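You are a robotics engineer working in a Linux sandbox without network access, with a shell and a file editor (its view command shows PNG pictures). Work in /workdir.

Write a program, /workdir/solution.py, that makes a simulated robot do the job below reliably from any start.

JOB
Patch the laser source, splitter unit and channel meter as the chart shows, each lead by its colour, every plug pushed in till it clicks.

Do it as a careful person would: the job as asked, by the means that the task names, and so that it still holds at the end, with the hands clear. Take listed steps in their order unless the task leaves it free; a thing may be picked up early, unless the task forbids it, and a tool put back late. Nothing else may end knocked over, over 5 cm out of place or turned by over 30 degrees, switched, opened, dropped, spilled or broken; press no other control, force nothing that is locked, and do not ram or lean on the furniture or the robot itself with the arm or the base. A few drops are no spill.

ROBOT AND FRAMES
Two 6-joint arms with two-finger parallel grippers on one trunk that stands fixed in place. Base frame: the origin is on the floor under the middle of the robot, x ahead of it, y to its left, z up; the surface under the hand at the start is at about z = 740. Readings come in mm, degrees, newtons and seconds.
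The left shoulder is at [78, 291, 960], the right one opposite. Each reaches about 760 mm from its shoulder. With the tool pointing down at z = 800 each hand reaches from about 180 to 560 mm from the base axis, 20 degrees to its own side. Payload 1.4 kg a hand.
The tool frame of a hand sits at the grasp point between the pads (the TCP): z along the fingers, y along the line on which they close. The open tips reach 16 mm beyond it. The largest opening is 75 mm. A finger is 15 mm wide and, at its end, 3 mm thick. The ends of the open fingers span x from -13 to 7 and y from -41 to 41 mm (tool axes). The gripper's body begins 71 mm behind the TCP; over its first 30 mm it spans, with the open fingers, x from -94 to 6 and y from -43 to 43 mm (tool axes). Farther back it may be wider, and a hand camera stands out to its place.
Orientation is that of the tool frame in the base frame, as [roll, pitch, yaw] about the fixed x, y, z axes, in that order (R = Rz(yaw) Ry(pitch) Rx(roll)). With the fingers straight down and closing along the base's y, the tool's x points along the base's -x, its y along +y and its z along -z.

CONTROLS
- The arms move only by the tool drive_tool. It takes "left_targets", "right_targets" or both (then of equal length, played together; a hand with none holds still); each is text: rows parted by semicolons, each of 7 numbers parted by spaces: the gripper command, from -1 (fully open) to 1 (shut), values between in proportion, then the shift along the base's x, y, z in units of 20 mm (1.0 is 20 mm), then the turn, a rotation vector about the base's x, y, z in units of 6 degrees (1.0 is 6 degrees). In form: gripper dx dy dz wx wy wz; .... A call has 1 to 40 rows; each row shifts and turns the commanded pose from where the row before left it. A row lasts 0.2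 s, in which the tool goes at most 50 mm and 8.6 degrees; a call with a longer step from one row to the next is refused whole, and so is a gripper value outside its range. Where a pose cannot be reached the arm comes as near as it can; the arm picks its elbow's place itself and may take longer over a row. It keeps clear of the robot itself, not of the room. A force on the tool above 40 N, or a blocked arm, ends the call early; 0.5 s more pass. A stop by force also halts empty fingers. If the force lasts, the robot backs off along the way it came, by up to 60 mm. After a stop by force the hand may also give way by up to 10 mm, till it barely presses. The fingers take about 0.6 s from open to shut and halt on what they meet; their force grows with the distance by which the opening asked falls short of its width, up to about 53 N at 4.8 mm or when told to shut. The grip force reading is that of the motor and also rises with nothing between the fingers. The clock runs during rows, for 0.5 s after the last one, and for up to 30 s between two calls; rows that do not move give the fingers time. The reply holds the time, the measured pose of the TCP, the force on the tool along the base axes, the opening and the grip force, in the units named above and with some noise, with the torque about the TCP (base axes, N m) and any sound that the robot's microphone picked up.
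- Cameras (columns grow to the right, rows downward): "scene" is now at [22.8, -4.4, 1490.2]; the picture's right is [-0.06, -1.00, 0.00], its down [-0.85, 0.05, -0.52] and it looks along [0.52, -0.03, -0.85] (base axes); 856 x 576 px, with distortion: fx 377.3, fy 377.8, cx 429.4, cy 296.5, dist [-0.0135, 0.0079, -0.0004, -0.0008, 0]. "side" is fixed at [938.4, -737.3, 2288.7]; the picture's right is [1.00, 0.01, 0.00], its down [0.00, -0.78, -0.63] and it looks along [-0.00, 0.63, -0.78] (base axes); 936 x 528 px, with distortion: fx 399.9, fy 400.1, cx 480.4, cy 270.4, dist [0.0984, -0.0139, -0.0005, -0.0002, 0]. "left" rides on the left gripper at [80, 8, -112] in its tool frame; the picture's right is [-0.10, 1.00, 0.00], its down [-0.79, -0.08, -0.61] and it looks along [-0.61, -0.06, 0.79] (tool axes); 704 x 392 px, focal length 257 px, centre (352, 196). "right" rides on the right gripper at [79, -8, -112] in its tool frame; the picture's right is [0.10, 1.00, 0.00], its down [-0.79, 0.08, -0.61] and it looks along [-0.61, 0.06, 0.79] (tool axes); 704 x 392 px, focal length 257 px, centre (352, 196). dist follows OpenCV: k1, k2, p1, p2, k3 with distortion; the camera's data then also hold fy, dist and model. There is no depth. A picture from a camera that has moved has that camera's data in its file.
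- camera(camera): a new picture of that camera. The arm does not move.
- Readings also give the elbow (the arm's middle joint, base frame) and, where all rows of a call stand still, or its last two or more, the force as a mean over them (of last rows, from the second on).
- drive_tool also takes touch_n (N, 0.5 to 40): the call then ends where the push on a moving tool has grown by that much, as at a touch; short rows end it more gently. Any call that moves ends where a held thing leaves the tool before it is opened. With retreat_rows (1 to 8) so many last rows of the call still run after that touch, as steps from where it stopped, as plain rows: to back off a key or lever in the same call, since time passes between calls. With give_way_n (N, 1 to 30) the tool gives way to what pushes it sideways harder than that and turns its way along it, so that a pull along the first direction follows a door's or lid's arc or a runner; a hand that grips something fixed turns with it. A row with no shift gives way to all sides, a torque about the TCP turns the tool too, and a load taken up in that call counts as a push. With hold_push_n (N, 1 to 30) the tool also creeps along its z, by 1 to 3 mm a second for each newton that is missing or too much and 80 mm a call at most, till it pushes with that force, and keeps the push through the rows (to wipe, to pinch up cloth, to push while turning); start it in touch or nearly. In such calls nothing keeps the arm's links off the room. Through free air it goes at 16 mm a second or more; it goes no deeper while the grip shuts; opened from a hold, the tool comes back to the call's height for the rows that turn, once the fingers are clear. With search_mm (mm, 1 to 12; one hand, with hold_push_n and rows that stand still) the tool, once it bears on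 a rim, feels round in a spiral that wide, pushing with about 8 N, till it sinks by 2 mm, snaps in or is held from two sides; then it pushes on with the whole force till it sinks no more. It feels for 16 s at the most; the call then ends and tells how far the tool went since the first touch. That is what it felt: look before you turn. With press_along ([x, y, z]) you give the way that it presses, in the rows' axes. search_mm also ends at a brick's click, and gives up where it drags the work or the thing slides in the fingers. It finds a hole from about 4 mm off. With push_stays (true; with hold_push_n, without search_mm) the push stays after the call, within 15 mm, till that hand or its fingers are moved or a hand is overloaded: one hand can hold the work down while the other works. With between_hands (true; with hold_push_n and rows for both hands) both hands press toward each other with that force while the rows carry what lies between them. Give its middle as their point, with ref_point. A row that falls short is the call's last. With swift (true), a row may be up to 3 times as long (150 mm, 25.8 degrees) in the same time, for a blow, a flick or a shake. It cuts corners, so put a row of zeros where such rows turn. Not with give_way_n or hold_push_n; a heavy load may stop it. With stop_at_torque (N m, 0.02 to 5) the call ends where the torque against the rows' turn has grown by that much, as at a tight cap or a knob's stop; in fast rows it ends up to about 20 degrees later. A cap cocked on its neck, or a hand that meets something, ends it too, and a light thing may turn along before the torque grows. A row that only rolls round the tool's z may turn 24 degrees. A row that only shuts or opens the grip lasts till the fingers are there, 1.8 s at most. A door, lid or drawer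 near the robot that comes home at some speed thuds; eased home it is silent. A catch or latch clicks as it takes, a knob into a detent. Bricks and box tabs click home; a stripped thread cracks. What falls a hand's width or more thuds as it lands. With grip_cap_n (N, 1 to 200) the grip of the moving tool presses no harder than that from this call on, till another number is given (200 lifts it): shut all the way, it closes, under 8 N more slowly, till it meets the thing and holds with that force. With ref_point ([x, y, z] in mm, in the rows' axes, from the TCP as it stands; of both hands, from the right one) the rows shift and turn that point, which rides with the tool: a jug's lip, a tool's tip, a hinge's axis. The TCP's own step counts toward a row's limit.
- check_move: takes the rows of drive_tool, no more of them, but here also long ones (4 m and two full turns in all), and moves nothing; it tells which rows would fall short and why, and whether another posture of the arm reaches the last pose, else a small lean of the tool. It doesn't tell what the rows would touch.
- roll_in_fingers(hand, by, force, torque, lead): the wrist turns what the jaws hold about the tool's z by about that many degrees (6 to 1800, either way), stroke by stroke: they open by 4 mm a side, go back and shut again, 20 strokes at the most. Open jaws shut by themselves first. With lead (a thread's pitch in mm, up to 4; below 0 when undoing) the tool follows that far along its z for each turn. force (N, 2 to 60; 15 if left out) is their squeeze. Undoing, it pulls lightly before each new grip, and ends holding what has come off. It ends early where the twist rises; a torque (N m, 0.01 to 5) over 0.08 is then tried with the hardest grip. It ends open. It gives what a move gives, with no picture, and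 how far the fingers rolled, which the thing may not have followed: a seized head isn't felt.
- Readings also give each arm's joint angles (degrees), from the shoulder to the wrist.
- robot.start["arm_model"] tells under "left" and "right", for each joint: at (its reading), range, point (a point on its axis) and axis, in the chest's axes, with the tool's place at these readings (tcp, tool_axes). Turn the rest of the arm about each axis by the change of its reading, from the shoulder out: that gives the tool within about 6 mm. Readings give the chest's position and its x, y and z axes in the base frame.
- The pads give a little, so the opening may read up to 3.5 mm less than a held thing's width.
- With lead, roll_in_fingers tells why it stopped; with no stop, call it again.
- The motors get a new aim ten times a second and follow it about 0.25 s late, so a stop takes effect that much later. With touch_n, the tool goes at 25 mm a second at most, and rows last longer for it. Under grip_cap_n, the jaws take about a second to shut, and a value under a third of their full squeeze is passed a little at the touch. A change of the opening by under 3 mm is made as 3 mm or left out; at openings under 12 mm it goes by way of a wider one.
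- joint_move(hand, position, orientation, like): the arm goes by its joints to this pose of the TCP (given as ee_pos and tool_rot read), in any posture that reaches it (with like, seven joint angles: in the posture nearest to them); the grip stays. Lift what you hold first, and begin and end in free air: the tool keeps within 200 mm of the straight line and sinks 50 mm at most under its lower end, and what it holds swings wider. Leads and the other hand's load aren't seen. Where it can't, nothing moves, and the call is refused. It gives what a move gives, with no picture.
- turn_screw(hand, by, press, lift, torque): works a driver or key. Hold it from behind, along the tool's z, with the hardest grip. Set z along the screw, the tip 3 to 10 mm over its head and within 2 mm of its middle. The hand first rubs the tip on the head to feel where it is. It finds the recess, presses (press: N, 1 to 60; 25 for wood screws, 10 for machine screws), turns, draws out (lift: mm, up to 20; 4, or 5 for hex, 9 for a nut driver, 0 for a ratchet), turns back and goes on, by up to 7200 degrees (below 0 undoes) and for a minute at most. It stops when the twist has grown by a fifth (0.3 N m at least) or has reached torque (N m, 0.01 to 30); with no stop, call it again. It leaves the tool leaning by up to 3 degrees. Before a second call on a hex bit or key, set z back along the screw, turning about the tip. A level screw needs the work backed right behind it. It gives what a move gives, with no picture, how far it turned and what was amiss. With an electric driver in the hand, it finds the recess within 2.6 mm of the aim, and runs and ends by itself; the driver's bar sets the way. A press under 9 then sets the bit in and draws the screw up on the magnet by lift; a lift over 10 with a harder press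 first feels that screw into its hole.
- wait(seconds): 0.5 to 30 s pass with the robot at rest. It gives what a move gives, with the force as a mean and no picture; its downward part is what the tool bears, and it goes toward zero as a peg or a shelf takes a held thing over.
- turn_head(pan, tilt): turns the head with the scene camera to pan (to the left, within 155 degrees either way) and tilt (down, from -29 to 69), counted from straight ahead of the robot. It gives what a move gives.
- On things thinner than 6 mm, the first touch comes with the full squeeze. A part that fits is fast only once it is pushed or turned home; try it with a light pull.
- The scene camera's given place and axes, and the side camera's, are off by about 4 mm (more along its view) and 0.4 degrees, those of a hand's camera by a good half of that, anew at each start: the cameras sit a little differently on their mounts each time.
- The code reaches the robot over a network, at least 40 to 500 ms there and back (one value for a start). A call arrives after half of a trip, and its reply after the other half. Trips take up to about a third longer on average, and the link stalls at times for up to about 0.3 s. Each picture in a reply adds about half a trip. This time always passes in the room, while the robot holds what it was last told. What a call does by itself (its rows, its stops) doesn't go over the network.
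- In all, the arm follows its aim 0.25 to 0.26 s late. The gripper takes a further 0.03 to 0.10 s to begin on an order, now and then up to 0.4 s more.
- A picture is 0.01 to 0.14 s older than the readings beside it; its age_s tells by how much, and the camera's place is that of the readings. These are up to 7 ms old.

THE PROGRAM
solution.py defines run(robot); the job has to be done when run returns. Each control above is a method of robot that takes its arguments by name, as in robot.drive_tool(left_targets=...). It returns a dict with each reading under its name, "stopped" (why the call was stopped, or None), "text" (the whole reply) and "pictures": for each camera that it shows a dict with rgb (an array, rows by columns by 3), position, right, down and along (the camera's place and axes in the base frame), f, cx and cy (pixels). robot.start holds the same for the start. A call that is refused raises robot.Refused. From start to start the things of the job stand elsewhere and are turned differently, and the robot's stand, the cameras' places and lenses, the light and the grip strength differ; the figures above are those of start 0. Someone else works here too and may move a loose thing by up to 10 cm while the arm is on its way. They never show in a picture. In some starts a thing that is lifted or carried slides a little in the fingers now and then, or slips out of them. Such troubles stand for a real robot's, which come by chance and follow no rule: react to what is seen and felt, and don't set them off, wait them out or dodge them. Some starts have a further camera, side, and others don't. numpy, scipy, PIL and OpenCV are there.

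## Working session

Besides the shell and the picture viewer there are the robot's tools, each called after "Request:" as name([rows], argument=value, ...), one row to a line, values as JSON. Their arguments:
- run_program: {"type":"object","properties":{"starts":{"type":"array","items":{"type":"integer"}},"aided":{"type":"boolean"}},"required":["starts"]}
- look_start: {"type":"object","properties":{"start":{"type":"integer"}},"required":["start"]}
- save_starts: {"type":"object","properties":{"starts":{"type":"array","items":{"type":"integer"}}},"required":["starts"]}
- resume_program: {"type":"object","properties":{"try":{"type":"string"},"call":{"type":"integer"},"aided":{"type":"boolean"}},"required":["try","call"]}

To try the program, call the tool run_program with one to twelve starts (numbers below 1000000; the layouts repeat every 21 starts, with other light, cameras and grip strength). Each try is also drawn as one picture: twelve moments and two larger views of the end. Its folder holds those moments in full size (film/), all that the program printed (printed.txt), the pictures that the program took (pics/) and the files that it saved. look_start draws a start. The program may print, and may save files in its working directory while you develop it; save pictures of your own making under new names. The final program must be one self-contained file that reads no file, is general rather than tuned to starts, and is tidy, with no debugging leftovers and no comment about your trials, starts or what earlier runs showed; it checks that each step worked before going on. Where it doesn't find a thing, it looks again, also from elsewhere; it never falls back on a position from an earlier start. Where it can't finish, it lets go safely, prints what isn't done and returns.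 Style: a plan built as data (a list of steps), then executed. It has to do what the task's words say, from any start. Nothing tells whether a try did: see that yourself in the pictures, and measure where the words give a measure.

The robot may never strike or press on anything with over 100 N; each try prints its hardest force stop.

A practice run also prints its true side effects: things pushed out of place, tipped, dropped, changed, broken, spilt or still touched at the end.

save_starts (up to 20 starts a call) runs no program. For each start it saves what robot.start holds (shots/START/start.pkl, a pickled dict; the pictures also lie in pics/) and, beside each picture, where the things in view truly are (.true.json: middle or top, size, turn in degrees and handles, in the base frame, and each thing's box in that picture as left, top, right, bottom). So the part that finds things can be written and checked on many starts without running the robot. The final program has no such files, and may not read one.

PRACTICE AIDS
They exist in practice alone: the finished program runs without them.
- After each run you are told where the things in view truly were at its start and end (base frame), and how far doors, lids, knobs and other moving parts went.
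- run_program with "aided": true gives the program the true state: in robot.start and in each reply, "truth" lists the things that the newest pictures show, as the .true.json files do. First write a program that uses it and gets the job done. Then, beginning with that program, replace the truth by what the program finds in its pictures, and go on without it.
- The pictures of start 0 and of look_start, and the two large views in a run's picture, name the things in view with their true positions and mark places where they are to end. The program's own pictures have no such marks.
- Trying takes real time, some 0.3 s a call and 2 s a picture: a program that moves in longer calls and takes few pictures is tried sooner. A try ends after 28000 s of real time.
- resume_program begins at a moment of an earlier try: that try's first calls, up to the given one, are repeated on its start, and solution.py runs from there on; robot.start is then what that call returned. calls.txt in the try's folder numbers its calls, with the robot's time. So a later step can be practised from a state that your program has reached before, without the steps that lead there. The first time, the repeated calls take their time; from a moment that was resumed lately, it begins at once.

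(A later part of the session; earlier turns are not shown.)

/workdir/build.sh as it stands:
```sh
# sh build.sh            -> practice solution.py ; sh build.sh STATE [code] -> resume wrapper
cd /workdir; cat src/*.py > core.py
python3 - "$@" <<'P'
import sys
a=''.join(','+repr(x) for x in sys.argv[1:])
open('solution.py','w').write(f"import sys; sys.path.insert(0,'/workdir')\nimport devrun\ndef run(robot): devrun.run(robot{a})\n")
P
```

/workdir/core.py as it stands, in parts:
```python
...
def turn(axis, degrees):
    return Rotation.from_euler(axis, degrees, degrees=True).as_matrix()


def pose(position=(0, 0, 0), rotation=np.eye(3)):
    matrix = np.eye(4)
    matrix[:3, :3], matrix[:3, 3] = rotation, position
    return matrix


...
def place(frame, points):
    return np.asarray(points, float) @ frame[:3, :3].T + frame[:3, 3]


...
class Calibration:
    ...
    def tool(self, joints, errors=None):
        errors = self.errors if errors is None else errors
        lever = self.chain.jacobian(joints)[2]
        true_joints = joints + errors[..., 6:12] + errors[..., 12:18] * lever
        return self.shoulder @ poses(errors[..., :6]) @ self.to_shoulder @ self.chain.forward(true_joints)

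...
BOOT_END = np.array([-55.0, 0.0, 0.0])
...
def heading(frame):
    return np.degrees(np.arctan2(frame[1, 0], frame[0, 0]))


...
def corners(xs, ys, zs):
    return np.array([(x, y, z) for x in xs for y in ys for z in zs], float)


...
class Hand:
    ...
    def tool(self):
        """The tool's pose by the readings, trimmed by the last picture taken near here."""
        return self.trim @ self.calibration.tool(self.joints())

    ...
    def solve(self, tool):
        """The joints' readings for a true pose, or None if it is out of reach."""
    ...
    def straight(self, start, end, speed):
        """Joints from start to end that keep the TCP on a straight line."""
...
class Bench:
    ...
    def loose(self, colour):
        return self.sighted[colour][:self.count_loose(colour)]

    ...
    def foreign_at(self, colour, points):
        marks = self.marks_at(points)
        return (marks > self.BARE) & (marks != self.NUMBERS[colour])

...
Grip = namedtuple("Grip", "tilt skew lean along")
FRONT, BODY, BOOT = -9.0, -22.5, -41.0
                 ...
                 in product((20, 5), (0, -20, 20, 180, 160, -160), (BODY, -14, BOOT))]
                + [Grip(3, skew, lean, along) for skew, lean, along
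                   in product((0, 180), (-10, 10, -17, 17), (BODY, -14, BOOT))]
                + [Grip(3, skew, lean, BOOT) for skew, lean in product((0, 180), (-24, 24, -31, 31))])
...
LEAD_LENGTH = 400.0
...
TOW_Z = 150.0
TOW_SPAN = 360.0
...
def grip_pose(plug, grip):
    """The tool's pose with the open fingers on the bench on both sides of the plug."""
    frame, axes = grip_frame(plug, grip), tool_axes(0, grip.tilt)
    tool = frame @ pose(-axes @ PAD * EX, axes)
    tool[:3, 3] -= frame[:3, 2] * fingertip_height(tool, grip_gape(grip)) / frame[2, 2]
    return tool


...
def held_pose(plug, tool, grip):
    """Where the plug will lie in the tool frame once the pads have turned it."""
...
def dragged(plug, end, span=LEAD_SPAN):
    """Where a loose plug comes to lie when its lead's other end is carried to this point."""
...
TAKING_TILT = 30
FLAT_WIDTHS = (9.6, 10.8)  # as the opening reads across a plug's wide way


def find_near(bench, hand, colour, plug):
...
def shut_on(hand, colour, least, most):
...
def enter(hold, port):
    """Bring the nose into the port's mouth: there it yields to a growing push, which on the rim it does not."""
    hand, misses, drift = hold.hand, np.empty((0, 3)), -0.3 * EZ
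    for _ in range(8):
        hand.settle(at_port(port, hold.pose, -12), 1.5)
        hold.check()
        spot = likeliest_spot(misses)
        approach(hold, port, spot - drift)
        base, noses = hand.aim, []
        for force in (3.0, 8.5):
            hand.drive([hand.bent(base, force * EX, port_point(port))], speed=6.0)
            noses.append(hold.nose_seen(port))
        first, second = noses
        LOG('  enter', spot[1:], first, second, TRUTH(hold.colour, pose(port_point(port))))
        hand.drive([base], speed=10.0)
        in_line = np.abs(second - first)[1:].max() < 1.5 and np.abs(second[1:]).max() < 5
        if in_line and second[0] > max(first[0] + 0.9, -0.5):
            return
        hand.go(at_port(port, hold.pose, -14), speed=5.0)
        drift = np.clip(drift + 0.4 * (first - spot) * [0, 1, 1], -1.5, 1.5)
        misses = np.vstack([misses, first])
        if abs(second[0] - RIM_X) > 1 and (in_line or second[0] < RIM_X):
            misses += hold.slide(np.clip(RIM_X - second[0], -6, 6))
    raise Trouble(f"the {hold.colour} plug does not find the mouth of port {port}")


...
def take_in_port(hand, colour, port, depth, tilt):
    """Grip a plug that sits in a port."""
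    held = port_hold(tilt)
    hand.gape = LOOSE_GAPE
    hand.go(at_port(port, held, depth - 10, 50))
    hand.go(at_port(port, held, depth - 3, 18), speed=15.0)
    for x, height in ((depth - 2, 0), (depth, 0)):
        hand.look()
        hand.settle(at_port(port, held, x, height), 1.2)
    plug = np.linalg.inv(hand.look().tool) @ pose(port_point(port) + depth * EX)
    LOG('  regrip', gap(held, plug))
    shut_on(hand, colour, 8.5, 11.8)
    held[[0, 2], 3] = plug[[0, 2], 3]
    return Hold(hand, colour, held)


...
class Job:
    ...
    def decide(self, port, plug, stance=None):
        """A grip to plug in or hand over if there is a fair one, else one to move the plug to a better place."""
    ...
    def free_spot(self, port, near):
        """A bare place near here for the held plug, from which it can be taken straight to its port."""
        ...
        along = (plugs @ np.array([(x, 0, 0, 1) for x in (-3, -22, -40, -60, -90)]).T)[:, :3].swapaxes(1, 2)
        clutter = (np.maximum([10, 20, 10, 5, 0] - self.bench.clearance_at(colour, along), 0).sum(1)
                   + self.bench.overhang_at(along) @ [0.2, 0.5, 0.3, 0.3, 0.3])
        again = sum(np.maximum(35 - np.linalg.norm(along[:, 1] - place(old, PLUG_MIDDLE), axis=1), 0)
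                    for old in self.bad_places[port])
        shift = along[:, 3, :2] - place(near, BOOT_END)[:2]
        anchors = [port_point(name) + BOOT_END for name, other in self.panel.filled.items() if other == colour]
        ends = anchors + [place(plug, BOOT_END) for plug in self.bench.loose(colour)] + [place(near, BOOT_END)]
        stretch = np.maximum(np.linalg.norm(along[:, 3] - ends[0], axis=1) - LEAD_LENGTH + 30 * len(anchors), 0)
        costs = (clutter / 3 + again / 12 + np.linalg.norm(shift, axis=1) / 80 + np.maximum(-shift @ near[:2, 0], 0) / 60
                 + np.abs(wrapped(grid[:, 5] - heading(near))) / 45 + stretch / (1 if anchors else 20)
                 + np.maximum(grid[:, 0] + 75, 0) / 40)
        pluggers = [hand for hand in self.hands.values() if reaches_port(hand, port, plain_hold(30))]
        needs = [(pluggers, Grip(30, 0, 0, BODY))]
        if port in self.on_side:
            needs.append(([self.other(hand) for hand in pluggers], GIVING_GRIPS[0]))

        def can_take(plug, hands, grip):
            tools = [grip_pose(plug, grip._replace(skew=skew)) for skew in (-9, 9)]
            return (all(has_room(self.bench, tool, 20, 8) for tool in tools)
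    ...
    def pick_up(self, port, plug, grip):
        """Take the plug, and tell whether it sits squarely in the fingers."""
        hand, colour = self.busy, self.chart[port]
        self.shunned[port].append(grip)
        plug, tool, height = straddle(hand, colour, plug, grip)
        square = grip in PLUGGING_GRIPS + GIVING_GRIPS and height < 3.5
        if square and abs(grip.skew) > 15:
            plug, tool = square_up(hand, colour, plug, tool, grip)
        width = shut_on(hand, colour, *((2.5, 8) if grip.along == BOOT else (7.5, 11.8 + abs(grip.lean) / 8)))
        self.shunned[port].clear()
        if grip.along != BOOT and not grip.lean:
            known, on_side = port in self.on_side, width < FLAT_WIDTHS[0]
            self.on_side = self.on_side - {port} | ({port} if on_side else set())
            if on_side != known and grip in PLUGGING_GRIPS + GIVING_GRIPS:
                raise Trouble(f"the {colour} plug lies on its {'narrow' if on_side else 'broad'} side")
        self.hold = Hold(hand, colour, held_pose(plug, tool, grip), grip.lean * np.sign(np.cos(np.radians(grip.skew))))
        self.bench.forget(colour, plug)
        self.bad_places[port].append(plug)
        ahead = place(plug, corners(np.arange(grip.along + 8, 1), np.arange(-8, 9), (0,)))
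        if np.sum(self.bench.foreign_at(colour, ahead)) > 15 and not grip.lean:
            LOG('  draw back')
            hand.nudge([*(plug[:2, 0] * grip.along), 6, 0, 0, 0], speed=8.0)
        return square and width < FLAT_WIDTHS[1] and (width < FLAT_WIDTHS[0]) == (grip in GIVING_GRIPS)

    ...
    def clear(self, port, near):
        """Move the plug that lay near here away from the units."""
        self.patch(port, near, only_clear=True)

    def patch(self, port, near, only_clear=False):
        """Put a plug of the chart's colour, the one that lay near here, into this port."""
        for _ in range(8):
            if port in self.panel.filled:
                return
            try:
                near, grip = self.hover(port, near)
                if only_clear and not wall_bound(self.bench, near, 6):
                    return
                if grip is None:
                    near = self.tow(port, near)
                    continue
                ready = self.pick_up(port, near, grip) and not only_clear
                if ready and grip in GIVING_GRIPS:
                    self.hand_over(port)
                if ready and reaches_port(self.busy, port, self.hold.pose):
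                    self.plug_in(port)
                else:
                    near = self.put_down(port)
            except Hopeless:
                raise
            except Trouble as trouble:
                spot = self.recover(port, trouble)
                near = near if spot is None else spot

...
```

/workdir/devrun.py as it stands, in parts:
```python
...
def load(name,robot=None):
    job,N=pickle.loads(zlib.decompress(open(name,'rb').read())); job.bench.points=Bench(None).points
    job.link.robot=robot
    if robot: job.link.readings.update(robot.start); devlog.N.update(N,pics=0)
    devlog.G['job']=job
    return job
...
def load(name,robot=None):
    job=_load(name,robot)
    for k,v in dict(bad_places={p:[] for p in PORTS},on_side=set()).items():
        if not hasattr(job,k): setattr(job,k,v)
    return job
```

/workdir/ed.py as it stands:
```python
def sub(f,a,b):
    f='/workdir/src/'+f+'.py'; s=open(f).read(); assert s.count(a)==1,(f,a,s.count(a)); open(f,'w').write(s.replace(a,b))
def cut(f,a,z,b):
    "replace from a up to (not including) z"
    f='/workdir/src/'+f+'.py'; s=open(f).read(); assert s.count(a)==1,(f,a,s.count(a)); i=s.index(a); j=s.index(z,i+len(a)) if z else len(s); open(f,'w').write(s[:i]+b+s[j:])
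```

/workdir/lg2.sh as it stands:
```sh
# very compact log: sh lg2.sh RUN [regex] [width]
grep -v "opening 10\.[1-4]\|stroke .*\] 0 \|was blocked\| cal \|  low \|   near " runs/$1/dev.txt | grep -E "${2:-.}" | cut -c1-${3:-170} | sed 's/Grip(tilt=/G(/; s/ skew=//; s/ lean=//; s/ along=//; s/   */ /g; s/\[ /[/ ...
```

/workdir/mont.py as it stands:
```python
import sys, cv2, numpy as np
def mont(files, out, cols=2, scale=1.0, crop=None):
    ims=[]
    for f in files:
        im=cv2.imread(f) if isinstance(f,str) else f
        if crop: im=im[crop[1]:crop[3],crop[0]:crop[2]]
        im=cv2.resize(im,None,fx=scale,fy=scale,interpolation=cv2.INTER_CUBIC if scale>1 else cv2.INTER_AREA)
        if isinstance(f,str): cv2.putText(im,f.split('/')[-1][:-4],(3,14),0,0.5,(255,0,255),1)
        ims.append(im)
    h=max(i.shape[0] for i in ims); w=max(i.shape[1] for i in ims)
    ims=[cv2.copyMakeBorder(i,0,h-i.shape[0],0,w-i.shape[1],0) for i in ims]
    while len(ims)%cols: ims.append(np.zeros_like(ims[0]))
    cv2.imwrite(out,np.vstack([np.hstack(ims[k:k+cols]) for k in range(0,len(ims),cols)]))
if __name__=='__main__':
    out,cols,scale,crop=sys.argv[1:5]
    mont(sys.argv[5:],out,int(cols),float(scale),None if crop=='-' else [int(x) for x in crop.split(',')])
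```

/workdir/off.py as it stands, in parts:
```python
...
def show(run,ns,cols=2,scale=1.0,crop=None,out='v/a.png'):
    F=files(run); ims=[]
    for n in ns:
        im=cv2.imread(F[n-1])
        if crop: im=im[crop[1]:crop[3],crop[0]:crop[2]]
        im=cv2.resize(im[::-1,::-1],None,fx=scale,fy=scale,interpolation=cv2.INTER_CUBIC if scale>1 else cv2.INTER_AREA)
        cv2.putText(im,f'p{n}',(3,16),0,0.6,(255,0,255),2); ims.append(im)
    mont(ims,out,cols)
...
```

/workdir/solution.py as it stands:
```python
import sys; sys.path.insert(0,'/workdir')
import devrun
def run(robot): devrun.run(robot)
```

```bash
cd /workdir && cat src/bb_plug.py
```

```text
# ---------------------------------------------------------------- a plug in a picture

HUES = {"red": 2.0, "orange": 21.0, "yellow": 56.0, "green": 143.0, "blue": -138.0}


def block(front, back, width, height, chamfer):
    """The corners of a bar with cut edges."""
    ring = [(y * (width / 2 - cut), z * (height / 2 - chamfer + cut))
            for y in (-1, 1) for z in (-1, 1) for cut in (0, chamfer)]
    ends = [(y * (width / 2 - chamfer), z * (height / 2 - chamfer)) for y in (-1, 1) for z in (-1, 1)]
    return np.array([(x, *spot) for x in (front - chamfer, back + chamfer) for spot in ring]
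                    + [(x, *spot) for x in (front, back) for spot in ends])


def cone(front, back, front_radius, back_radius):
    angles = np.arange(16) * np.pi / 8
    return np.array([(x, radius * np.cos(angle), radius * np.sin(angle))
                     for x, radius in ((front, front_radius), (back, back_radius)) for angle in angles])


# The plug's frame: the origin in the middle of the nose's end, x forward, z up as it lies.
PLUG_PARTS = [block(0, -9.2, 8.5, 7.1, 0.3), block(-9.2, -30.8, 11, 9.8, 0.8), cone(-30.8, -55, 3.75, 1.95)]
PARTS_ON_SIDE = [part[:, [0, 2, 1]] for part in PLUG_PARTS]
PLUG_MIDDLE = np.array([-18.0, 0.0, 0.0])
BOOT_END = np.array([-55.0, 0.0, 0.0])
LYING_Z = 4.9
LYING_SPREADS = (6, 6, 0.6, 1, 2, 12)
WORK_AREA = [(-320, -560, 0), (130, 370, 10)]


def heading(frame):
    return np.degrees(np.arctan2(frame[1, 0], frame[0, 0]))


def apart(plug, other):
    return np.linalg.norm(place(plug, PLUG_MIDDLE) - place(other, PLUG_MIDDLE))


def tints(rgb, white):
    """For each lead colour, how strongly each pixel shows it."""
    red, green, blue = np.moveaxis(rgb * (white.mean() / white), -1, 0)
    chroma = np.dstack([red - (green + blue) / 2, 0.866 * (green - blue)]).astype(np.float32)
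    smooth = cv2.GaussianBlur(chroma, (0, 0), 0.8)
    hue = np.degrees(np.arctan2(smooth[..., 1], smooth[..., 0]))
    offs = np.array([np.abs(wrapped(hue - own)) for own in HUES.values()])
    return {colour: np.maximum(chroma @ np.float32([np.cos(np.radians(own)), np.sin(np.radians(own))]), 0)
            * (off <= np.minimum(offs.min(0), 22)) for (colour, own), off in zip(HUES.items(), offs)}


def coloured(view, colour):
    """The pixels that are more than half covered by something of this colour."""
    tint = view.tints[colour]
    return (tint > 8 + 0.15 * view.grey) & (tint > 0.4 * cv2.dilate(tint, np.ones((3, 3))))


def outline(view, plug, parts, front):
    """Points of the plug, behind this front, that make its outline in this view, and the outward way at each."""
    corners = [view.project(place(plug, part)).astype(np.float32) for part in parts]
    hulls = [cv2.convexHull(pixels, returnPoints=False)[:, 0] for pixels in corners]
    points, normals = [], []
    for index, (part, pixels, hull) in enumerate(zip(parts, corners, hulls)):
        others = [corners[other][hulls[other]] for other in range(len(hulls)) if other != index]
        for first, second in zip(hull, np.roll(hull, -1)):
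            way = pixels[second] - pixels[first]
            count = min(int(np.linalg.norm(way) / 1.5), 12)
            for share in (np.arange(count) + 0.5) / max(count, 1):
                normal = np.array([way[1], -way[0]]) / np.linalg.norm(way)
                beyond = tuple(map(float, pixels[first] + share * way + normal))
                point = part[first] + share * (part[second] - part[first])
                if -54 < point[0] < front and all(cv2.pointPolygonTest(other, beyond, True) < -1 for other in others):
                    points.append(point)
                    normals.append(normal)
    return np.reshape(points, (-1, 3)), np.reshape(normals, (-1, 2))


def outline_sightings(view, colour, plug, radius, parts, front):
    """Sightings of the plug's outline within so many pixels of where it should be, and how many were sought."""
    points, normals = outline(view, plug, parts, front)
    starts = view.project(place(plug, points))
    offsets = np.arange(-radius - 1.5, radius + 1.6, 0.5)
    pixels = starts[:, None] + offsets[:, None] * normals[:, None]
    shown = view.holds(pixels).all(1)
    found = []
    if shown.any():
        profiles = view.sample(view.tints[colour], pixels[shown])
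        for point, normal, start, profile in zip(points[shown], normals[shown], starts[shown], profiles):
            inside, outside = profile[:-6], profile[6:]
            level = (inside + outside) / 2
            crossings = np.nonzero((inside > 10) & (outside < 0.35 * inside)
                                   & (profile[3:-3] >= level) & (profile[4:-2] < level))[0]
            if len(crossings):
                at = crossings[np.argmin(np.abs(offsets[crossings + 3]))]
                offset = offsets[at + 3] + 0.5 * (profile[at + 3] - level[at]) / (profile[at + 3] - profile[at + 4])
                found.append([*point, *normal, normal @ start + offset, 0.5 if point[0] > -31.5 else 1.0])
    return np.reshape(found, (-1, 7)), len(points)


def fit_plug(view, colour, expected, spreads, radii, parts=PLUG_PARTS, front=1.0):
    """The plug's pose near the expected one, and the share of its outline that shows there.

    The spreads are those of shifts along, and turns about, the plug's own axes.
    """
    axes = np.kron(np.eye(2), expected[:3, :3])
    covariance = axes @ np.diag(np.square(spreads)) @ axes.T
    plug, share = expected, 0.0
    for radius in radii:
        sightings, sought = outline_sightings(view, colour, plug, radius, parts, front)
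        if len(sightings) < 6:
            return plug, 0.0

        def misses_at(plugs):
            return sighting_misses(view, sightings, np.linalg.inv(plugs) @ view.camera)

        plug = fit_pose(misses_at, plug, expected, covariance, (2.0 * radius, radius, 1.5))
        share = np.sum(np.abs(misses_at(plug)) < 1.7) / sought
    return plug, share


def fit_lying(view, colour, expected, spreads, radii):
    """The same for a plug on the bench, which may lie on its narrow side and so seem farther off than it is."""
    flat, share = fit_plug(view, colour, expected, spreads, radii)
    other, other_share = fit_plug(view, colour, expected, spreads, radii, PARTS_ON_SIDE)
    if flat[2, 3] < expected[2, 3] - 0.6 and other_share > share - 0.03 and other[2, 3] < LYING_Z + 1.5:
        return other, other_share
    return flat, share


def draw_parts(view, parts, shape, corner=(0, 0)):
    """The silhouette of some convex parts, in a picture whose top left pixel is the view's corner."""
    image = np.zeros(shape, np.uint8)
    for part in parts:
        hull = cv2.convexHull(np.round((view.project(part) - corner) * 8).astype(np.int32))
        cv2.fillConvexPoly(image, hull, 1, shift=3)
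    return image


def match_plugs(view, mask, guesses, radius):
    """Each guess with how well its silhouette suits the mask, and the shift in pixels at which it does."""
    pixels = np.concatenate([view.project(place(guess, np.vstack(PLUG_PARTS))) for guess in guesses])
    corner = np.floor(pixels.min(0)) - 3
    size = np.minimum(np.ceil(pixels.max(0) - corner) + 4, 400).astype(int)
    columns, rows = (np.arange(-radius, count + radius) + low for count, low in zip(size, corner))
    grid = np.float32(np.meshgrid(columns, rows))
    window = cv2.remap(mask.astype(np.float32), grid[0], grid[1], cv2.INTER_NEAREST)
    matches = []
    for guess in guesses:
        template = draw_parts(view, [place(guess, part) for part in PLUG_PARTS], size[::-1], corner)
        scores = cv2.matchTemplate(window, template.astype(np.float32), cv2.TM_CCOEFF_NORMED)
        _, score, _, spot = cv2.minMaxLoc(scores)
        matches.append((score, guess, np.array(spot) - radius))
    return sorted(matches, key=lambda match: -match[0])


def lying_plugs(view, colour, boxes):
    """The poses of the plugs of this colour that lie on the bench in this view, the clearest first."""
    mask = coloured(view, colour)
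    radii = cv2.distanceTransform(mask.astype(np.uint8), cv2.DIST_L2, 5)
    rows, columns = np.nonzero((radii > 2.2) & (radii == cv2.dilate(radii, np.ones((9, 9)))))
    order = np.argsort(-radii[rows, columns])
    tried, found = [], []
    for row, column in zip(rows[order], columns[order]):
        middle = view.at_height([column, row], LYING_Z)
        way = middle - view.camera[:3, 3]
        scale = way @ view.camera[:3, 2] / view.focal
        if (not 3.4 < radii[row, column] * scale < 11 or np.linalg.norm(way) > min(520, -4.5 * way[2])
                or not inside(middle, WORK_AREA)
                or any(np.linalg.norm(middle - other) < 16 for other in tried)
                or inside(middle - np.outer(np.arange(0, 1, 0.01), way), boxes).any()):
            continue
        tried.append(middle)
        guesses = [pose(middle, turn("z", yaw)) @ pose(-PLUG_MIDDLE) for yaw in range(0, 360, 12)]
        fits = []
        for _, guess, shift in match_plugs(view, mask, guesses, int(12 / scale))[:3]:
            start = moved(guess, [*(view.at_height(shift + [column, row], LYING_Z) - middle), 0, 0, 0])
            fits.append(fit_plug(view, colour, start, LYING_SPREADS, (3, 2, 2)))
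        plug, share = max(fits, key=lambda fit: fit[1])
        if share > 0.62:
            found.append((plug, share))
            tried += [place(plug, [x, 0, 0]) for x in (-8, -22, -36)]
    return [plug for plug, _ in sorted(found, key=lambda fit: -fit[1])]


def inside(points, boxes, margin=0.0):
    """Which points lie in one of the boxes, each given by its lowest and its highest corner."""
    boxes = np.reshape(boxes, (-1, 2, 3))
    points = np.asarray(points)[..., None, :]
    return ((points > boxes[:, 0] - margin) & (points < boxes[:, 1] + margin)).all(-1).any(-1)
```

```bash
cd /workdir && nproc && sh lg4.sh 045_start11 | head -60; cat lg4.sh; ls runs/045_start11 | head -40
```

```text
2
45 p21 plan 2(5,141)
47 p22 fetch orange 2 [5 143 4] 92 T(510 191 745 y91
51 p23 fetch orange A [17 -368 5] -88 right G(20,0,0,-22.5) 0 T(522 -266 745 y-89 t91 z739-751)
61 p25 TROUBLE 2 the right hand has no room to tow the orange lead
61 p25 move to [-53 -366. 4] -89 0.0
72 p26 fetch orange 2 [-52 -367 5] -90 right G(35,0,0,-22.5) 0 T(451 -264 745 y-90
72 p26 plan 2(5,144) IN(-149,-208) 1(-112,180) 3(5,310) OUT(-193,300) D(-91,-191) A(-52,-368) C(-205,-300) 4(-223,93) B(-114,-406)
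76 p27 fetch orange 2 [5 137 4] 91 T(511 186 745 y91
80 p28 fetch orange A [-53 -365 5] -90 right G(35,0,0,-22.5) 0 T(451 -264 745 y-90
89 p30 TROUBLE 2 the right hand has no room to tow the orange lead
89 p30 move to [-77 -364 4] -69 0.0
100 p31 fetch orange 2 [-77 -367 5] -73 right G(35,0,0,-22.5) 0 T(420 -265 745 y-72
182 p55 OK 2
188 p56 fetch yellow IN [-149 -207 4] -85 left G(35,0,0,-22.5) 5 T(353 -106 745 y-85
222 p64 OK IN
226 p65 fetch blue 1 [-112 179 4] 87 left G(30,0,0,-22.5) 0 T(392 227 745 y87
261 p73 OK 1
266 p74 fetch green 3 [5 309 4] 79 left G(30,0,0,-22.5) 0 T(505 359 745 y79
300 p83 OK 3
305 p84 fetch yellow OUT [-191 290 4] 94 left G(35,0,0,-22.5) 0 T(316 339 745 y94
337 p92 OK OUT
343 p93 fetch green D [-89 -181 4] -100 left G(35,0,0,-22.5) 2 T(421 -80 745 y-101
347 p94 fetch green D [-91 -182 4] -101 left G(35,0,0,-22.5) 0 T(421 -80 745 y-101
357 p96 move to [-63 -222 4] -55 0.0
369 p97 fetch green D [-55 -219 4] -67 right G(35,0,0,-22.5) 0 T(440 -119 746 y-40
386 p100 opening 8.9
386 p100 TROUBLE D the green plug lies on its narrow side
391 p101 fetch green D [-53 -219 4] -66 right G(35,0,0,-22.5) 0 T(441 -119 746 y-96
408 p104 opening 8.9
408 p104 move to [-181 -165 4] -46 0.0
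420 p105 fetch green D [-183 -163 4] -56 left G(3,0,0,-9.0) 3 T(306 -64 746 y33 t89 z740-752)
424 p106 fetch green D [-185 -162 4] -57 left G(3,0,0,-9.0) 1 T(306 -64 746 y33 t89 z740-752)
434 p108 opening 8.7
436 p108 offer -70 -149 45
440 p110 offered 0 [-2 2 1 -1 -0 -1] 2.7
451 p112 taken [-1 -2 -0 -0 0 -0]
480 p119 OK D
486 p120 find_near [] 0 19.25
491 p122 find_near [] 0 0.69
491 p122 fetch orange A [13 107 4] 45 T(499 163 746 y-45
491 p122 TROUBLE3 patch no hand can take the orange plug where it lies
493 p123 fetch blue C [-202 -298 4] -122 left G(35,0,0,-22.5) 0 T(320 -200 745 y-122
502 p125 move to [-159 -323 4] -76 0.0
514 p126 fetch blue C [-158 -321 4] -77 right G(35,0,0,-22.5) 0 T(342 -220 745 y-78
547 p134 OK C
551 p135 fetch red 4 [-226. 94. 4] 102 right G(35,0,0,-22.5) 0 T(287 144 745 y102
609 p152 OK 4
614 p153 fetch red B [-115 -393 4] -78 right G(35,0,0,-22.5) 0 T(385 -292 745 y-78
689 p175 OK B
701 p178 plan A(14,107)
705 p179 fetch orange A [13 107 4] 45 T(499 163 746 y-452)
705 p179 TROUBLE3 clear no hand can take the orange plug where it lies
705 p179 plan A(13,107)
707 p180 find_near [] 0 0.41
707 p180 fetch orange A [13 107. 4] 45 T(499 163 746 y-452)
707 p180 TROUBLE3 patch no hand can take the orange plug where it lies
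715 p183 plan A(12,106)
719 p184 fetch orange A [13 106 4] 44 T(499 163 746 y-452)
719 p184 TROUBLE3 clear no hand can take the orange plug where it lies
719 p184 plan A(14,107)
sh lg2.sh $1 "fetch|TROUBLE|move to|opening|offer|taken|plan .|tow|pressed|regrip|stuck|!|drive|find_near" 150 | sed -E 's/(-?[0-9]+)\.[0-9]{1,2}([] ])/\1\2/g; s/ t9[01] z740-75[01]?\)?//; s/pressed (.*) True .*/OK \1/; s/^\[([0-9]+) p ?([0-9]+) +[0-9]+\]/\1 p\2/' | uniq -f 2
calls.txt
core_used.py
dev.txt
film
film.png
pics
printed.txt
solution.py
st_109.pkl
st_184.pkl
st_198.pkl
st_224.pkl
st_236.pkl
st_263.pkl
st_276.pkl
st_302.pkl
st_314.pkl
st_339.pkl
st_357.pkl
st_365.pkl
st_388.pkl
st_408.pkl
st_417.pkl
st_45.pkl
st_456.pkl
st_47.pkl
st_482.pkl
st_491.pkl
st_502.pkl
st_510.pkl
st_523.pkl
st_549.pkl
st_560.pkl
st_61.pkl
st_611.pkl
st_624.pkl
st_69.pkl
st_701.pkl
st_705.pkl
st_707.pkl
```

```bash
cd /workdir && cat devlog.py off.py
```

```text
import pickle,numpy as np,time,types
np.set_printoptions(precision=2,suppress=True,linewidth=200)
_f=None; N=dict(calls=0,pics=0,t=0)
def LOG(*a):
    global _f
    _f=_f or open('dev.txt','w')
    print(f"[{N['calls']:4d} p{N['pics']:3d} {N['t']:5.0f}]",*[round(float(x),2) if isinstance(x,(float,np.floating)) else x for x in a],file=_f,flush=True)
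V=[]
def hook(g):
    Link,Hand=g['Link'],g['Hand']; call=Link.call; look=Hand.look
    def c(self,control,**a):
        N['calls']+=1; r=call(self,control,**a); N['t']=self.readings.get('time',0); N['pics']+=control=='camera'
        for l in r.get('text','').splitlines():
            if l.startswith('heard') and 'snap' not in l: LOG('   !',l)
        return r
    def l(self,loaded=False):
        v=look(self,loaded); t=self.link.readings.get('truth')
        V.append(dict(n=N['pics'],hand=self.name,camera=v.camera.copy(),tool=v.tool.copy(),placed=v.placed,white=self.white,opening=self.read('opening'),filled=dict(self.panel.filled),truth=t,joints=v.joints))
        return v
    drive=Hand.drive; D=[]
    def d(self,route,speed=30.0,rest=0):
        try: return drive(self,route,speed,rest)
        finally:
            if not D: D.append(open('drv.txt','w'))
            q=self.joints(); T=self.chain.forward(np.array([self.aim,q]))
            print(N['calls'],self.name[0],speed,'q',q.round(1),'aim-q',(self.aim-q).round(2),'at',self.tool()[:3,3].round(1),'lag',(T[0,:3,3]-T[1,:3,3]).round(1),'F',self.read('ft_force'),file=D[0],flush=True)
    Link.call=c; Hand.look=l; Hand.drive=d
    if 'Job' in g:
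        init=g['Job'].__init__
        def i(self,r): init(self,r); G['job']=self
        g['Job'].__init__=i
def SAVE(job):
    pickle.dump(V,open('views.pkl','wb')); LOG('home',len(job.home),'missing',[p for p in job.chart if p not in job.home],'cpu',time.process_time())
G={}
def TRUTH(colour,p):
    j=G.get('job')
    if j is None: return ''
    t=j.link.readings.get('truth',[]); t=t.get('things',[]) if isinstance(t,dict) else t
    c=(p@[-26.5,0,0,1])[:3]+j.panel_guess
    t=[x for x in t if x['name']==colour+' test plug']
    if not t: return ''
    x=min(t,key=lambda x:np.linalg.norm(x['centre']-c))
    return 'T(%d %d %d y%d t%d z%d-%d)'%(*x['centre'],(x['yaw']+270)%360-180,x['tilt'],*x['foot_top_z'])
import pickle,json,glob,os,sys
from core import *
import core
core.LOG=core.TRUTH=lambda *a:None
from mont import mont
np.set_printoptions(precision=2,suppress=True,linewidth=200)
def pic(fn):
    p=json.load(open(fn[:-4]+'.json')); p['rgb']=cv2.imread(fn)[:,:,::-1].copy(); return p
def folder(run): return glob.glob(f'/workdir/runs/{run}*')[0] if not os.path.isdir(run) else run
def files(run): return [f for f in sorted(glob.glob(folder(run)+'/pics/*.png'),key=lambda f:int(os.path.basename(f).split('_')[0])) if not os.path.basename(f).startswith('000')]
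def records(run): return pickle.load(open(folder(run)+'/views.pkl','rb'))
def view(run,n,R=None):
    r=(R or records(run))[n-1]; v=View(pic(files(run)[n-1]),r['camera'],r['joints']); v.tool=r['tool']; v.placed=r['placed']; v.rec=r
    if r['white'] is not None: v.tints=tints(v.rgb,r['white'])
    parts=[place(v.tool,p) for p in finger_parts(r['opening'])]
    v.hidden=cv2.dilate(draw_parts(v,parts,v.grey.shape),np.ones((9,9)))>0
    return v
def truth_plugs(n,O):
    seen={}
    for f in glob.glob(f'shots/{n}/pics/*.true.json'):
        for t in json.load(open(f))['things']:
            if t['name'].endswith('test plug'): seen[tuple(t['centre'])]=(t['name'].split()[0],pose(np.array(t['centre'])-O+turn('z',t['yaw']+90)@[26.55,0,0],turn('z',t['yaw']+90)))
    return list(seen.values())
def show(run,ns,cols=2,scale=1.0,crop=None,out='v/a.png'):
    F=files(run); ims=[]
    for n in ns:
        im=cv2.imread(F[n-1])
        if crop: im=im[crop[1]:crop[3],crop[0]:crop[2]]
        im=cv2.resize(im[::-1,::-1],None,fx=scale,fy=scale,interpolation=cv2.INTER_CUBIC if scale>1 else cv2.INTER_AREA)
        cv2.putText(im,f'p{n}',(3,16),0,0.6,(255,0,255),2); ims.append(im)
    mont(ims,out,cols)
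if __name__=='__main__':
    a=sys.argv
    show(a[1],[int(x) for x in a[2].split(',')],int(a[3]) if len(a)>3 else 2,float(a[4]) if len(a)>4 else 1,[int(x) for x in a[5].split(',')] if len(a)>5 else None)
```

```bash
cd /workdir && cat > t_tow2.py <<'E'
import devrun,sys
from off import *
job=devrun.load('runs/045_start11/st_47.pkl'); devrun.core.LOG=lambda *a:None
job.link.adrift=set()
trapped,other=sorted(job.bench.loose('orange'),key=lambda p:-p[1,3])
print(trapped[:3,3],heading(trapped),other[:3,3],heading(other))
ch=job.decide('A',other); print(ch.hand.name,ch.grip)
hand,grip=ch.hand,ch.grip
held=held_pose(other,grip_pose(other,grip),grip)
boot=place(trapped, BOOT_END) * [1, 1, 0]
start = place(other, BOOT_END)
side = np.sign(start[1] - boot[1])
first = np.degrees(np.arctan2(boot[0] - start[0], abs(start[1] - boot[1])))
print(boot,start,np.linalg.norm(boot-start),first)
for last, swing in product((50, 44, 38, 32, 26, 20), (0.4, 0.7, 1)):
    arc = [(angle, TOW_SPAN - 15) for angle in np.linspace(first, last, 4)]
    arc.append((last, TOW_SPAN + max(boot[0] + 38, 25) / np.sin(np.radians(last))))
    ends = [boot + turn("z", side * (90 + angle)) @ [span, 0, height] for (angle, span), height in zip(arc, (70, 120, TOW_Z, TOW_Z, TOW_Z))]
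    yaws = heading(other) - (heading(other) + grip.skew) * swing * np.array([0.4, 0.7, 1, 1, 1])
    tools = [pose(end, turn("z", yaw)) @ np.linalg.inv(held @ pose(BOOT_END)) for end, yaw in zip(ends, yaws)]
    print(last,swing,[int(hand.solve(t) is not None) for t in tools],ends[-1].round(),dragged(trapped,ends[-1],TOW_SPAN)[:3,3])
E
python3 t_tow2.py; python3 - <<'E'
import sys; sys.path.insert(0,'/workdir')
from off import *
show('045_start11',[22,23,122,179],2,1.0)
E
```

```text
[  5.15 143.97   4.71] 91.76058694212054 [  17.12 -366.4     4.84] -88.80325029645952
right Grip(tilt=20, skew=0, lean=0, along=-22.5)
[ 6.84 89.04  0.  ] [  15.97 -311.41    4.62] 400.58368819349204 -1.3058198907903513
50 0.4 [1, 1, 1, 1, 1] [-314. -180.  150.] [-7.29 97.04  2.42]
50 0.7 [1, 1, 1, 1, 1] [-314. -180.  150.] [-7.29 97.04  2.42]
50 1 [1, 1, 1, 1, 1] [-314. -180.  150.] [-7.29 97.04  2.42]
44 0.4 [1, 1, 1, 1, 1] [-288. -216.  150.] [-9.33 89.55  2.42]
44 0.7 [1, 1, 1, 1, 1] [-288. -216.  150.] [-9.33 89.55  2.42]
44 1 [1, 1, 1, 1, 1] [-288. -216.  150.] [-9.33 89.55  2.42]
38 0.4 [1, 1, 1, 1, 1] [-260. -252.  150.] [-11.56  79.88   2.42]
38 0.7 [1, 1, 1, 1, 1] [-260. -252.  150.] [-11.56  79.88   2.42]
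38 1 [1, 1, 1, 1, 1] [-260. -252.  150.] [-11.56  79.88   2.42]
32 0.4 [1, 1, 1, 1, 1] [-229. -288.  150.] [-14.08  66.81   2.42]
32 0.7 [1, 1, 1, 1, 1] [-229. -288.  150.] [-14.08  66.81   2.42]
32 1 [1, 1, 1, 1, 1] [-229. -288.  150.] [-14.08  66.81   2.42]
26 0.4 [1, 1, 1, 1, 1] [-196. -326.  150.] [-17.03  47.95   2.42]
26 0.7 [1, 1, 1, 1, 1] [-196. -326.  150.] [-17.03  47.95   2.42]
26 1 [1, 1, 1, 1, 1] [-196. -326.  150.] [-17.03  47.95   2.42]
20 0.4 [1, 1, 1, 1, 1] [-161. -372.  150.] [-20.62  18.03   2.42]
20 0.7 [1, 1, 1, 1, 1] [-161. -372.  150.] [-20.62  18.03   2.42]
20 1 [1, 1, 1, 1, 1] [-161. -372.  150.] [-20.62  18.03   2.42]
```

View /workdir/v/a.png

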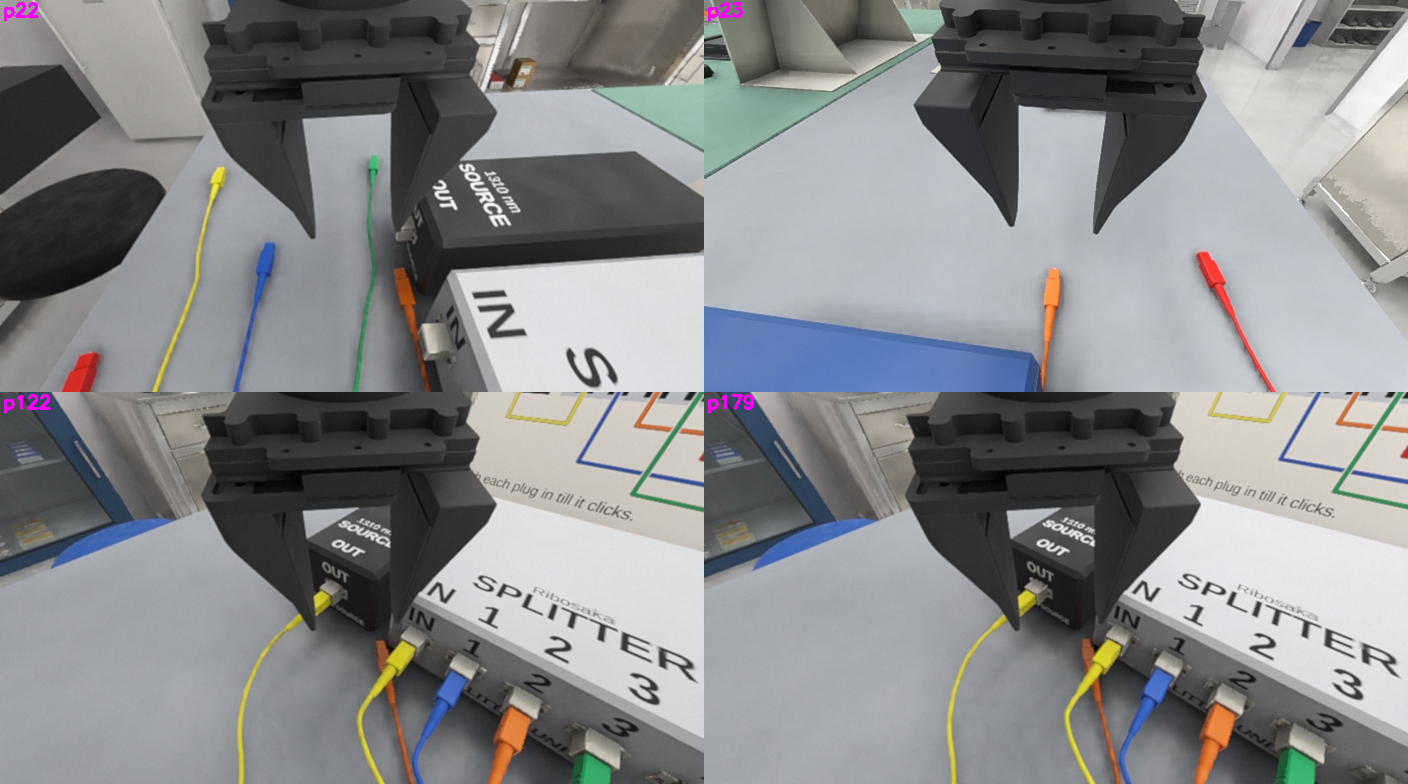

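```bash
cd /workdir && sh lg4.sh 045_start7 | cut -c1-140
```

```text
45 p21 plan 2(7,112) D(-25,-192)
47 p22 fetch orange 2 [5 113 4] 86 T(511 161 745 y86
51 p23 fetch orange A [-25 -397 4] -93 right G(35,12,0,-22.5) 1 T(481 -295 745 y-94
61 p25 tow 26 [-195 -346 150.] [5 113 4] -> [-16 27 5] 67.53
62 p25 move to [-74 -477 4] -93 0.0
72 p26 fetch orange 2 [-29 27 5] 77 right G(35,0,0,-22.5) 0 T(471 78 745 y77 t89 z740-751)
74 p27 fetch green D [-24 -191 4] -81 right G(3,180,-10,-22.5) 3 T(476 -91 745 y-81
86 p29 opening 10.5
86 p29 move to [-65 -181 4] -60 10.0
98 p30 fetch green D [-62 -194 4] -75 right G(35,0,0,-22.5) 7 T(436 -94 745 y-75
101 p31 plan D(-62,-194) C(-106,-179) 2(-33,18) 3(-108,179) IN(-163,-226) OUT(-43,267) 1(-177,206) B(-226,-289) 4(-220,221) A(-74,-440)
103 p32 fetch green D [-62 -194 4] -75 right G(30,0,0,-22.5) 8 T(436 -94 745 y-75
165 p49 OK D
169 p50 fetch blue C [-104 -181 4] -80 right G(35,12,0,-22.5) 20 T(396 -79 745 y-80 t91 z739-751)
266 p80 OK C
270 p81 find_near [] 0 0.0
275 p83 fetch orange 2 [-101 -61 5] 101 right G(30,0,0,-22.5) 6 T(410 -14 745 y100
380 p113 OK 2
381 p113 drive ["row 1 (row 1: the arm can't take that pose from this posture; short by 0 mm and 3 degrees)"]
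381 p113 TROUBLE 2 the right arm stopped: right hand out of reach, approached as far as the arm can
385 p114 find_near [47] 0 0.0
385 p114 fetch green 3 [-78 2 4] -158 T(453 84 745 y22 t95 z738-753)
385 p114 TROUBLE3 patch no hand can take the green plug where it lies
389 p115 fetch yellow IN [-166 -227 4] -108 left G(35,0,0,-22.5) 0 T(350 -125 745 y-107
427 p125 OK IN
431 p126 fetch yellow OUT [-58 259 4] 80 left G(35,0,0,-22.5) 0 T(443 305 746 y-112)
441 p128 opening 9.0
441 p128 TROUBLE OUT the yellow plug lies on its narrow side
446 p129 fetch yellow OUT [-58 257 4] 79 left G(35,0,0,-22.5) 0 T(442 305 746 y-11 t92 z739-752)
456 p131 opening 9.0
456 p131 move to [-158 -58 4] 33 0.0
469 p132 find_near [] 0 8.0
476 p135 find_near [] 0 4.26
476 p135 fetch yellow OUT [-181 -44 5] 61 right G(3,0,0,-9.0) 0 T(310 5 748 y-107 t100 z736-760)
486 p137 opening 13.5
486 p137 TROUBLE OUT the grip on the yellow plug is 13 mm wide
491 p138 fetch yellow OUT [-183 -42 5] 64 right G(35,-12,0,-22.5) 1 T(309 5 748 y-105 t100 z736-76
506 p141 opening 9.1
506 p141 move to [-142 -25 4] 51 0.0
518 p142 fetch yellow OUT [-174 -24 5] 83 right G(3,0,0,-9.0) 0 T(328 21 748 y-85 t99 z736-760)
540 p146 TROUBLE OUT the fingers do not come down beside the yellow plug
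543 p147 fetch yellow OUT [-176 -23 5] 84 right G(35,-12,0,-22.5) 1 T(327 21 748 y-84 t100 z736-76
552 p149 opening 9.2
552 p149 move to [-173 16 4] 52 0.0
564 p150 find_near [] 0 5.95
564 p150 fetch yellow OUT [-180 15 5] 59 right G(3,0,0,-9.0) 0 T(311 65 748 y-108 t99 z736-760)
572 p152 opening 13.1
572 p152 TROUBLE OUT the grip on the yellow plug is 13 mm wide
577 p153 fetch yellow OUT [-179 15 5] 59 right G(35,-12,0,-22.5) 1 T(311 65 748 y-109 t99 z736-76
586 p155 opening 9.2
586 p155 move to [-141 -54 4] 46 0.0
598 p156 fetch blue 1 [-191 183 4] 102 right G(40,0,0,-22.5) 0 T(322 234 745 y102
636 p166 stuck [-0 1 3]
641 p166 pressed 1 False [8 -0. -1] T(476 104 770 y1 t84 z762-778)
649 p168 fetch red B [-227 -291 4] -91 left G(40,0,0,-22.5) 0 T(280 -188 745 y-91
689 p178 pressed B False [7 1 0] T(485 -109 783 y0 t89 z777-788)
706 p182 regrip [-1 0 0 0 -0 -0]
709 p182 OK B
713 p183 fetch red 4 [-225 202 4] 96 right G(35,0,0,-22.5) 0 T(287 255 745 y96
745 p191 OK 4
749 p192 fetch orange A [-79 -397 5] -84 right G(35,0,0,-22.5) 0 T(422 -296 745 y-83
782 p200 OK A
799 p205 plan 1(-2,28) 3(-72,-10)
802 p206 fetch blue 1 [-1 29 4] -8 left G(20,0,0,-41.0) 2 T(479 109 748 y-9 t81 z739-758)
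811 p208 opening 5.5
811 p208 move to [-56 125 4] -8 0.0
823 p209 fetch blue 1 [-55 137 5] 10 left G(35,0,0,-22.5) 0 T(423 207 746 y92)
825 p210 find_near [] 0 1.97
825 p210 fetch green 3 [-72 -10 4] -158 left G(20,160,0,-22.5) 16 T(456 74 746 y-30
835 p212 opening 9.1
836 p212 move to [-186 28 4] 136 -0.0
852 p213 fetch green 3 [-198 34 4] 142 right G(3,0,0,-9.0) 0 T(330 92 752 y34 t75 z739-766)
852 p213 plan 1(-58,138) OUT(-138,-54) 3(-198,35)
856 p214 fetch blue 1 [-55 138 5] 17 left G(35,0,0,-22.5) 0 T(424 205 746 y162)
866 p216 opening 10.5
917 p231 stuck [-4 11 -1]
922 p231 pressed 1 False [4 23 -7] T(484 134 773 y1 t93 z766-780)
928 p233 fetch yellow OUT [-138 -60 5] 68 left G(20,180,0,-41.0) 2 T(360 -7 749 y67 t81 z739-758)
938 p235 opening 5.0
939 p235 move to [-147 -159 4] 22 -0.0
953 p236 fetch yellow OUT [-163 -162 5] -18 right G(3,0,0,-9.0) 2 T(317 -80 748 y-15 t93 z739-757)
962 p238 opening 13.6
962 p238 TROUBLE OUT the grip on the yellow plug is 13 mm wide
967 p239 fetch yellow OUT [-162 -164 5] -19 right G(35,-12,0,-22.5) 5 T(316 -81 748 y-17 t92 z739-7
977 p241 opening 13.5
977 p241 TROUBLE OUT the grip on the yellow plug is 13 mm wide
982 p242 fetch yellow OUT [-162 -167 5] -24 right G(3,12,0,-9.0) 8 T(318 -81 748 y-245)
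992 p244 opening 13.4
992 p244 TROUBLE OUT the grip on the yellow plug is 13 mm wide
997 p245 fetch yellow OUT [-162 -166 5] -13 right G(5,0,0,-41.0) 8 T(316 -85 748 y-11 t92 z739-756)
1005 p247 opening 5.3
1005 p247 move to [-146 -197 4] -12 0.0
1017 p248 fetch yellow OUT [-153 -203 5] -33 right G(3,0,0,-9.0) 0 T(329 -113 748 y-335)
1027 p250 opening 13.6
1027 p250 TROUBLE OUT the grip on the yellow plug is 13 mm wide
1032 p251 fetch yellow OUT [-154 -205 5] -34 right G(35,-12,0,-22.5) 1 T(328 -115 748 y-34 t90 z740-
1042 p253 opening 13.7
1042 p253 TROUBLE OUT the grip on the yellow plug is 13 mm wide
1047 p254 fetch yellow OUT [-159 -210 5] -44 right G(20,180,0,-41.0) 2 T(329 -115 747 y-43 t90 z740-
1056 p256 opening 5.4
1056 p256 move to [-170 -248 4] -43 -0.0
1068 p257 fetch green 3 [-195 30 4] 128 right G(3,0,0,-9.0) 0 T(329 85 747 y38 t84 z739-756)
1078 p259 opening 8.9
1080 p259 offer -70 -149 45
1084 p261 offered 0 [-2 0 -0 0 0 5] -2.68
1096 p261 opening 10.6
1098 p263 taken [-1 1 -0 0 -0 0]
1124 p269 OK 3
1139 p274 plan 1(-15,48)
1142 p275 fetch blue 1 [-13 48 4] 8 left G(20,0,0,-41.0) 2 T(466 120 750 y7 t76 z739-762)
1151 p277 opening 5.4
1151 p277 move to [-86 116 4] 6 0.0
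1164 p278 fetch blue 1 [-84 117 5] 14 left G(35,0,0,-22.5) 0 T(395 186 747 y134)
1164 p278 plan 1(-85,118) OUT(-173,-242)
1177 p282 regrip [-0 0 0 0 -0 0.]
1181 p282 pressed 2 False [9 2 0] T(488 75 782 y-1 t89 z777-788)
1195 p286 regrip [-0 1 -0 0 -0 -0]
1199 p286 pressed 2 False [11 -2 0] T(488 75 783 y0 t88 z777-789)
1205 p287 fetch blue 1 [-84 117 5] 14 left G(35,0,0,-22.5) 0 T(395 186 747 y133)
1245 p297 OK 1
1251 p298 fetch yellow OUT [-169 -228 5] -51 right G(3,0,0,-9.0) 0 T(319 -132 747 y-525)
1261 p300 opening 13.0
1261 p300 TROUBLE OUT the grip on the yellow plug is 13 mm wide
1266 p301 fetch yellow OUT [-171 -226 5] -52 right G(20,180,0,-22.5) 1 T(319 -132 747 y-51 t90 z740-
1276 p303 opening 9.2
1276 p303 move to [-183 -264 4] -52 -0.0
1288 p304 fetch yellow OUT [-185 -259 5] -65 right G(3,0,0,-9.0) 0 T(308 -159 747 y-624)
1297 p306 opening 8.9
1299 p306 offer -70 118 45
1303 p308 offered 0 [-4 -1 -0 0 3 0] -1.86
1315 p310 taken [-1 1 -0 -0 0 0]
1347 p318 OK OUT
1371 p325 regrip [-1 0 0 -0 -0 0]
1375 p325 pressed 2 False [10 3 0] T(488 75 782 y0 t90 z776-787)
1392 p329 regrip [-0 0 -0 -0 -0 0]
1396 p329 pressed 2 False [11 -2 0] T(488 75 782 y1 t89 z777-788)
```

```bash
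cd /workdir && python3 - <<'E'
from ed import *
sub('e_grip','''                + [Grip(3, skew, lean, along) for skew, lean, along
''','''                + [Grip(35, skew, 0, along) for skew, along in product((180, 160, -160), (BODY, -14, FRONT))]
                + [Grip(3, skew, lean, along) for skew, lean, along
''')
sub('g_job','''        width = shut_on(hand, colour, *((2.5, 8) if grip.along == BOOT else (7.5, 11.8 + abs(grip.lean) / 8)))
        self.shunned[port].clear()
        if grip.along != BOOT and not grip.lean:
''','''        # A wide grip has either a lead between the pads as well, or the plug by two edges.
        beside = place(plug, corners(np.arange(-14, 15) + grip.along, np.arange(-13, 14), (0,)))
        widest = SQUARE_WIDTH + abs(grip.lean) / 8 if self.bench.foreign_at(colour, beside).any() else 14.5
        width = shut_on(hand, colour, *((2.5, 8) if grip.along == BOOT else (7.5, widest)))
        self.shunned[port].clear()
        if grip.along != BOOT and not grip.lean and width < SQUARE_WIDTH:
''')
sub('f_work','''FLAT_WIDTHS = (9.6, 10.8)  # as the opening reads across a plug's wide way
''','''FLAT_WIDTHS = (9.6, 10.8)  # as the opening reads across a plug's wide way
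SQUARE_WIDTH = 11.8
''')
sub('f_work','shut_on(hand, colour, 8.5, 11.8)','shut_on(hand, colour, 8.5, SQUARE_WIDTH)')
sub('g_job','''        stretch = np.maximum(np.linalg.norm(along[:, 3] - ends[0], axis=1) - LEAD_LENGTH + 30 * len(anchors), 0)
''','''        lead = along[:, 3] - ends[0]
        stretch = np.maximum(np.linalg.norm(lead, axis=1) - LEAD_LENGTH + 30 * len(anchors), 0)
        # A loop in its lead can hold a plug on edge, so one that is moved again and again is laid out straight.
        loop = np.maximum(280 - np.sum(lead * plugs[:, :3, 0], axis=1), 0) * np.clip(len(self.bad_places[port]) - 1, 0, 3)
''')
sub('g_job','''                 + np.maximum(grid[:, 0] + 75, 0) / 40)''','''                 + np.maximum(grid[:, 0] + 75, 0) / 40 + loop / 120)''')
sub('g_job','''        for _ in range(8):
            if port in self.panel.filled:
                return
            try:
''','''        for _ in range(8):
            if port in self.panel.filled:
                return
            grip = None
            try:
''')
sub('g_job','near = near if spot is None else spot','near = near if spot is None or grip is None else spot')
sub('g_job','max(boot[0] + 38, 25)','max(boot[0] + 48, 25)')
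sub('g_job','''            except Trouble as trouble:
                print(f"{name}: {trouble}")
''','''            except (Trouble, ArithmeticError, LookupError, TypeError, ValueError, cv2.error) as trouble:
                print(f"{name}: {trouble}")
                LOG('TRACE', __import__('traceback').format_exc()) if not isinstance(trouble, Trouble) else None
''')
E
sh build.sh; cat > t_fs2.py <<'E'
import devrun,sys,time
from off import *
import glob
for n in (456,506,586,1005):
    f=sorted(glob.glob('runs/045_start7/st_*.pkl'),key=lambda f:abs(int(f.split('_')[-1][:-4])-n))[0]
    job=devrun.load(f); devrun.core.LOG=lambda *a:None; job.link.adrift=set()
    if job.hold is None: print(f,'no hold'); continue
    here=job.busy.tool()@job.hold.pose
    t=time.time(); s=job.free_spot('OUT',here); print(f,len(job.bad_places['OUT']),here[:3,3],round(heading(here)),'->',s[:3,3],round(heading(s)),time.time()-t)
job=devrun.load('runs/045_start7/st_382.pkl') if os.path.exists('runs/045_start7/st_382.pkl') else None
print([f for f in os.listdir('runs/045_start7') if f.startswith('st_38')])
E
python3 t_fs2.py
```

```text
runs/045_start7/st_456.pkl 1 [-57.63 258.77   4.02] 79 -> [-158.99  -58.06    4.9 ] 34 4.250383377075195
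runs/045_start7/st_506.pkl 2 [-174.81  -40.19    6.09] 51 -> [-152.75  -11.95    4.9 ] 51 0.09732723236083984
runs/045_start7/st_586.pkl 4 [-173.61   15.73    6.59] 47 -> [-138.12 -104.47    4.9 ] -28 1.5688996315002441
runs/045_start7/st_1005.pkl 6 [-164.86 -163.98   10.48] -12 -> [-183.2  -267.98    4.9 ] -87 0.11310958862304688
['st_385.pkl', 'st_382.pkl']
```

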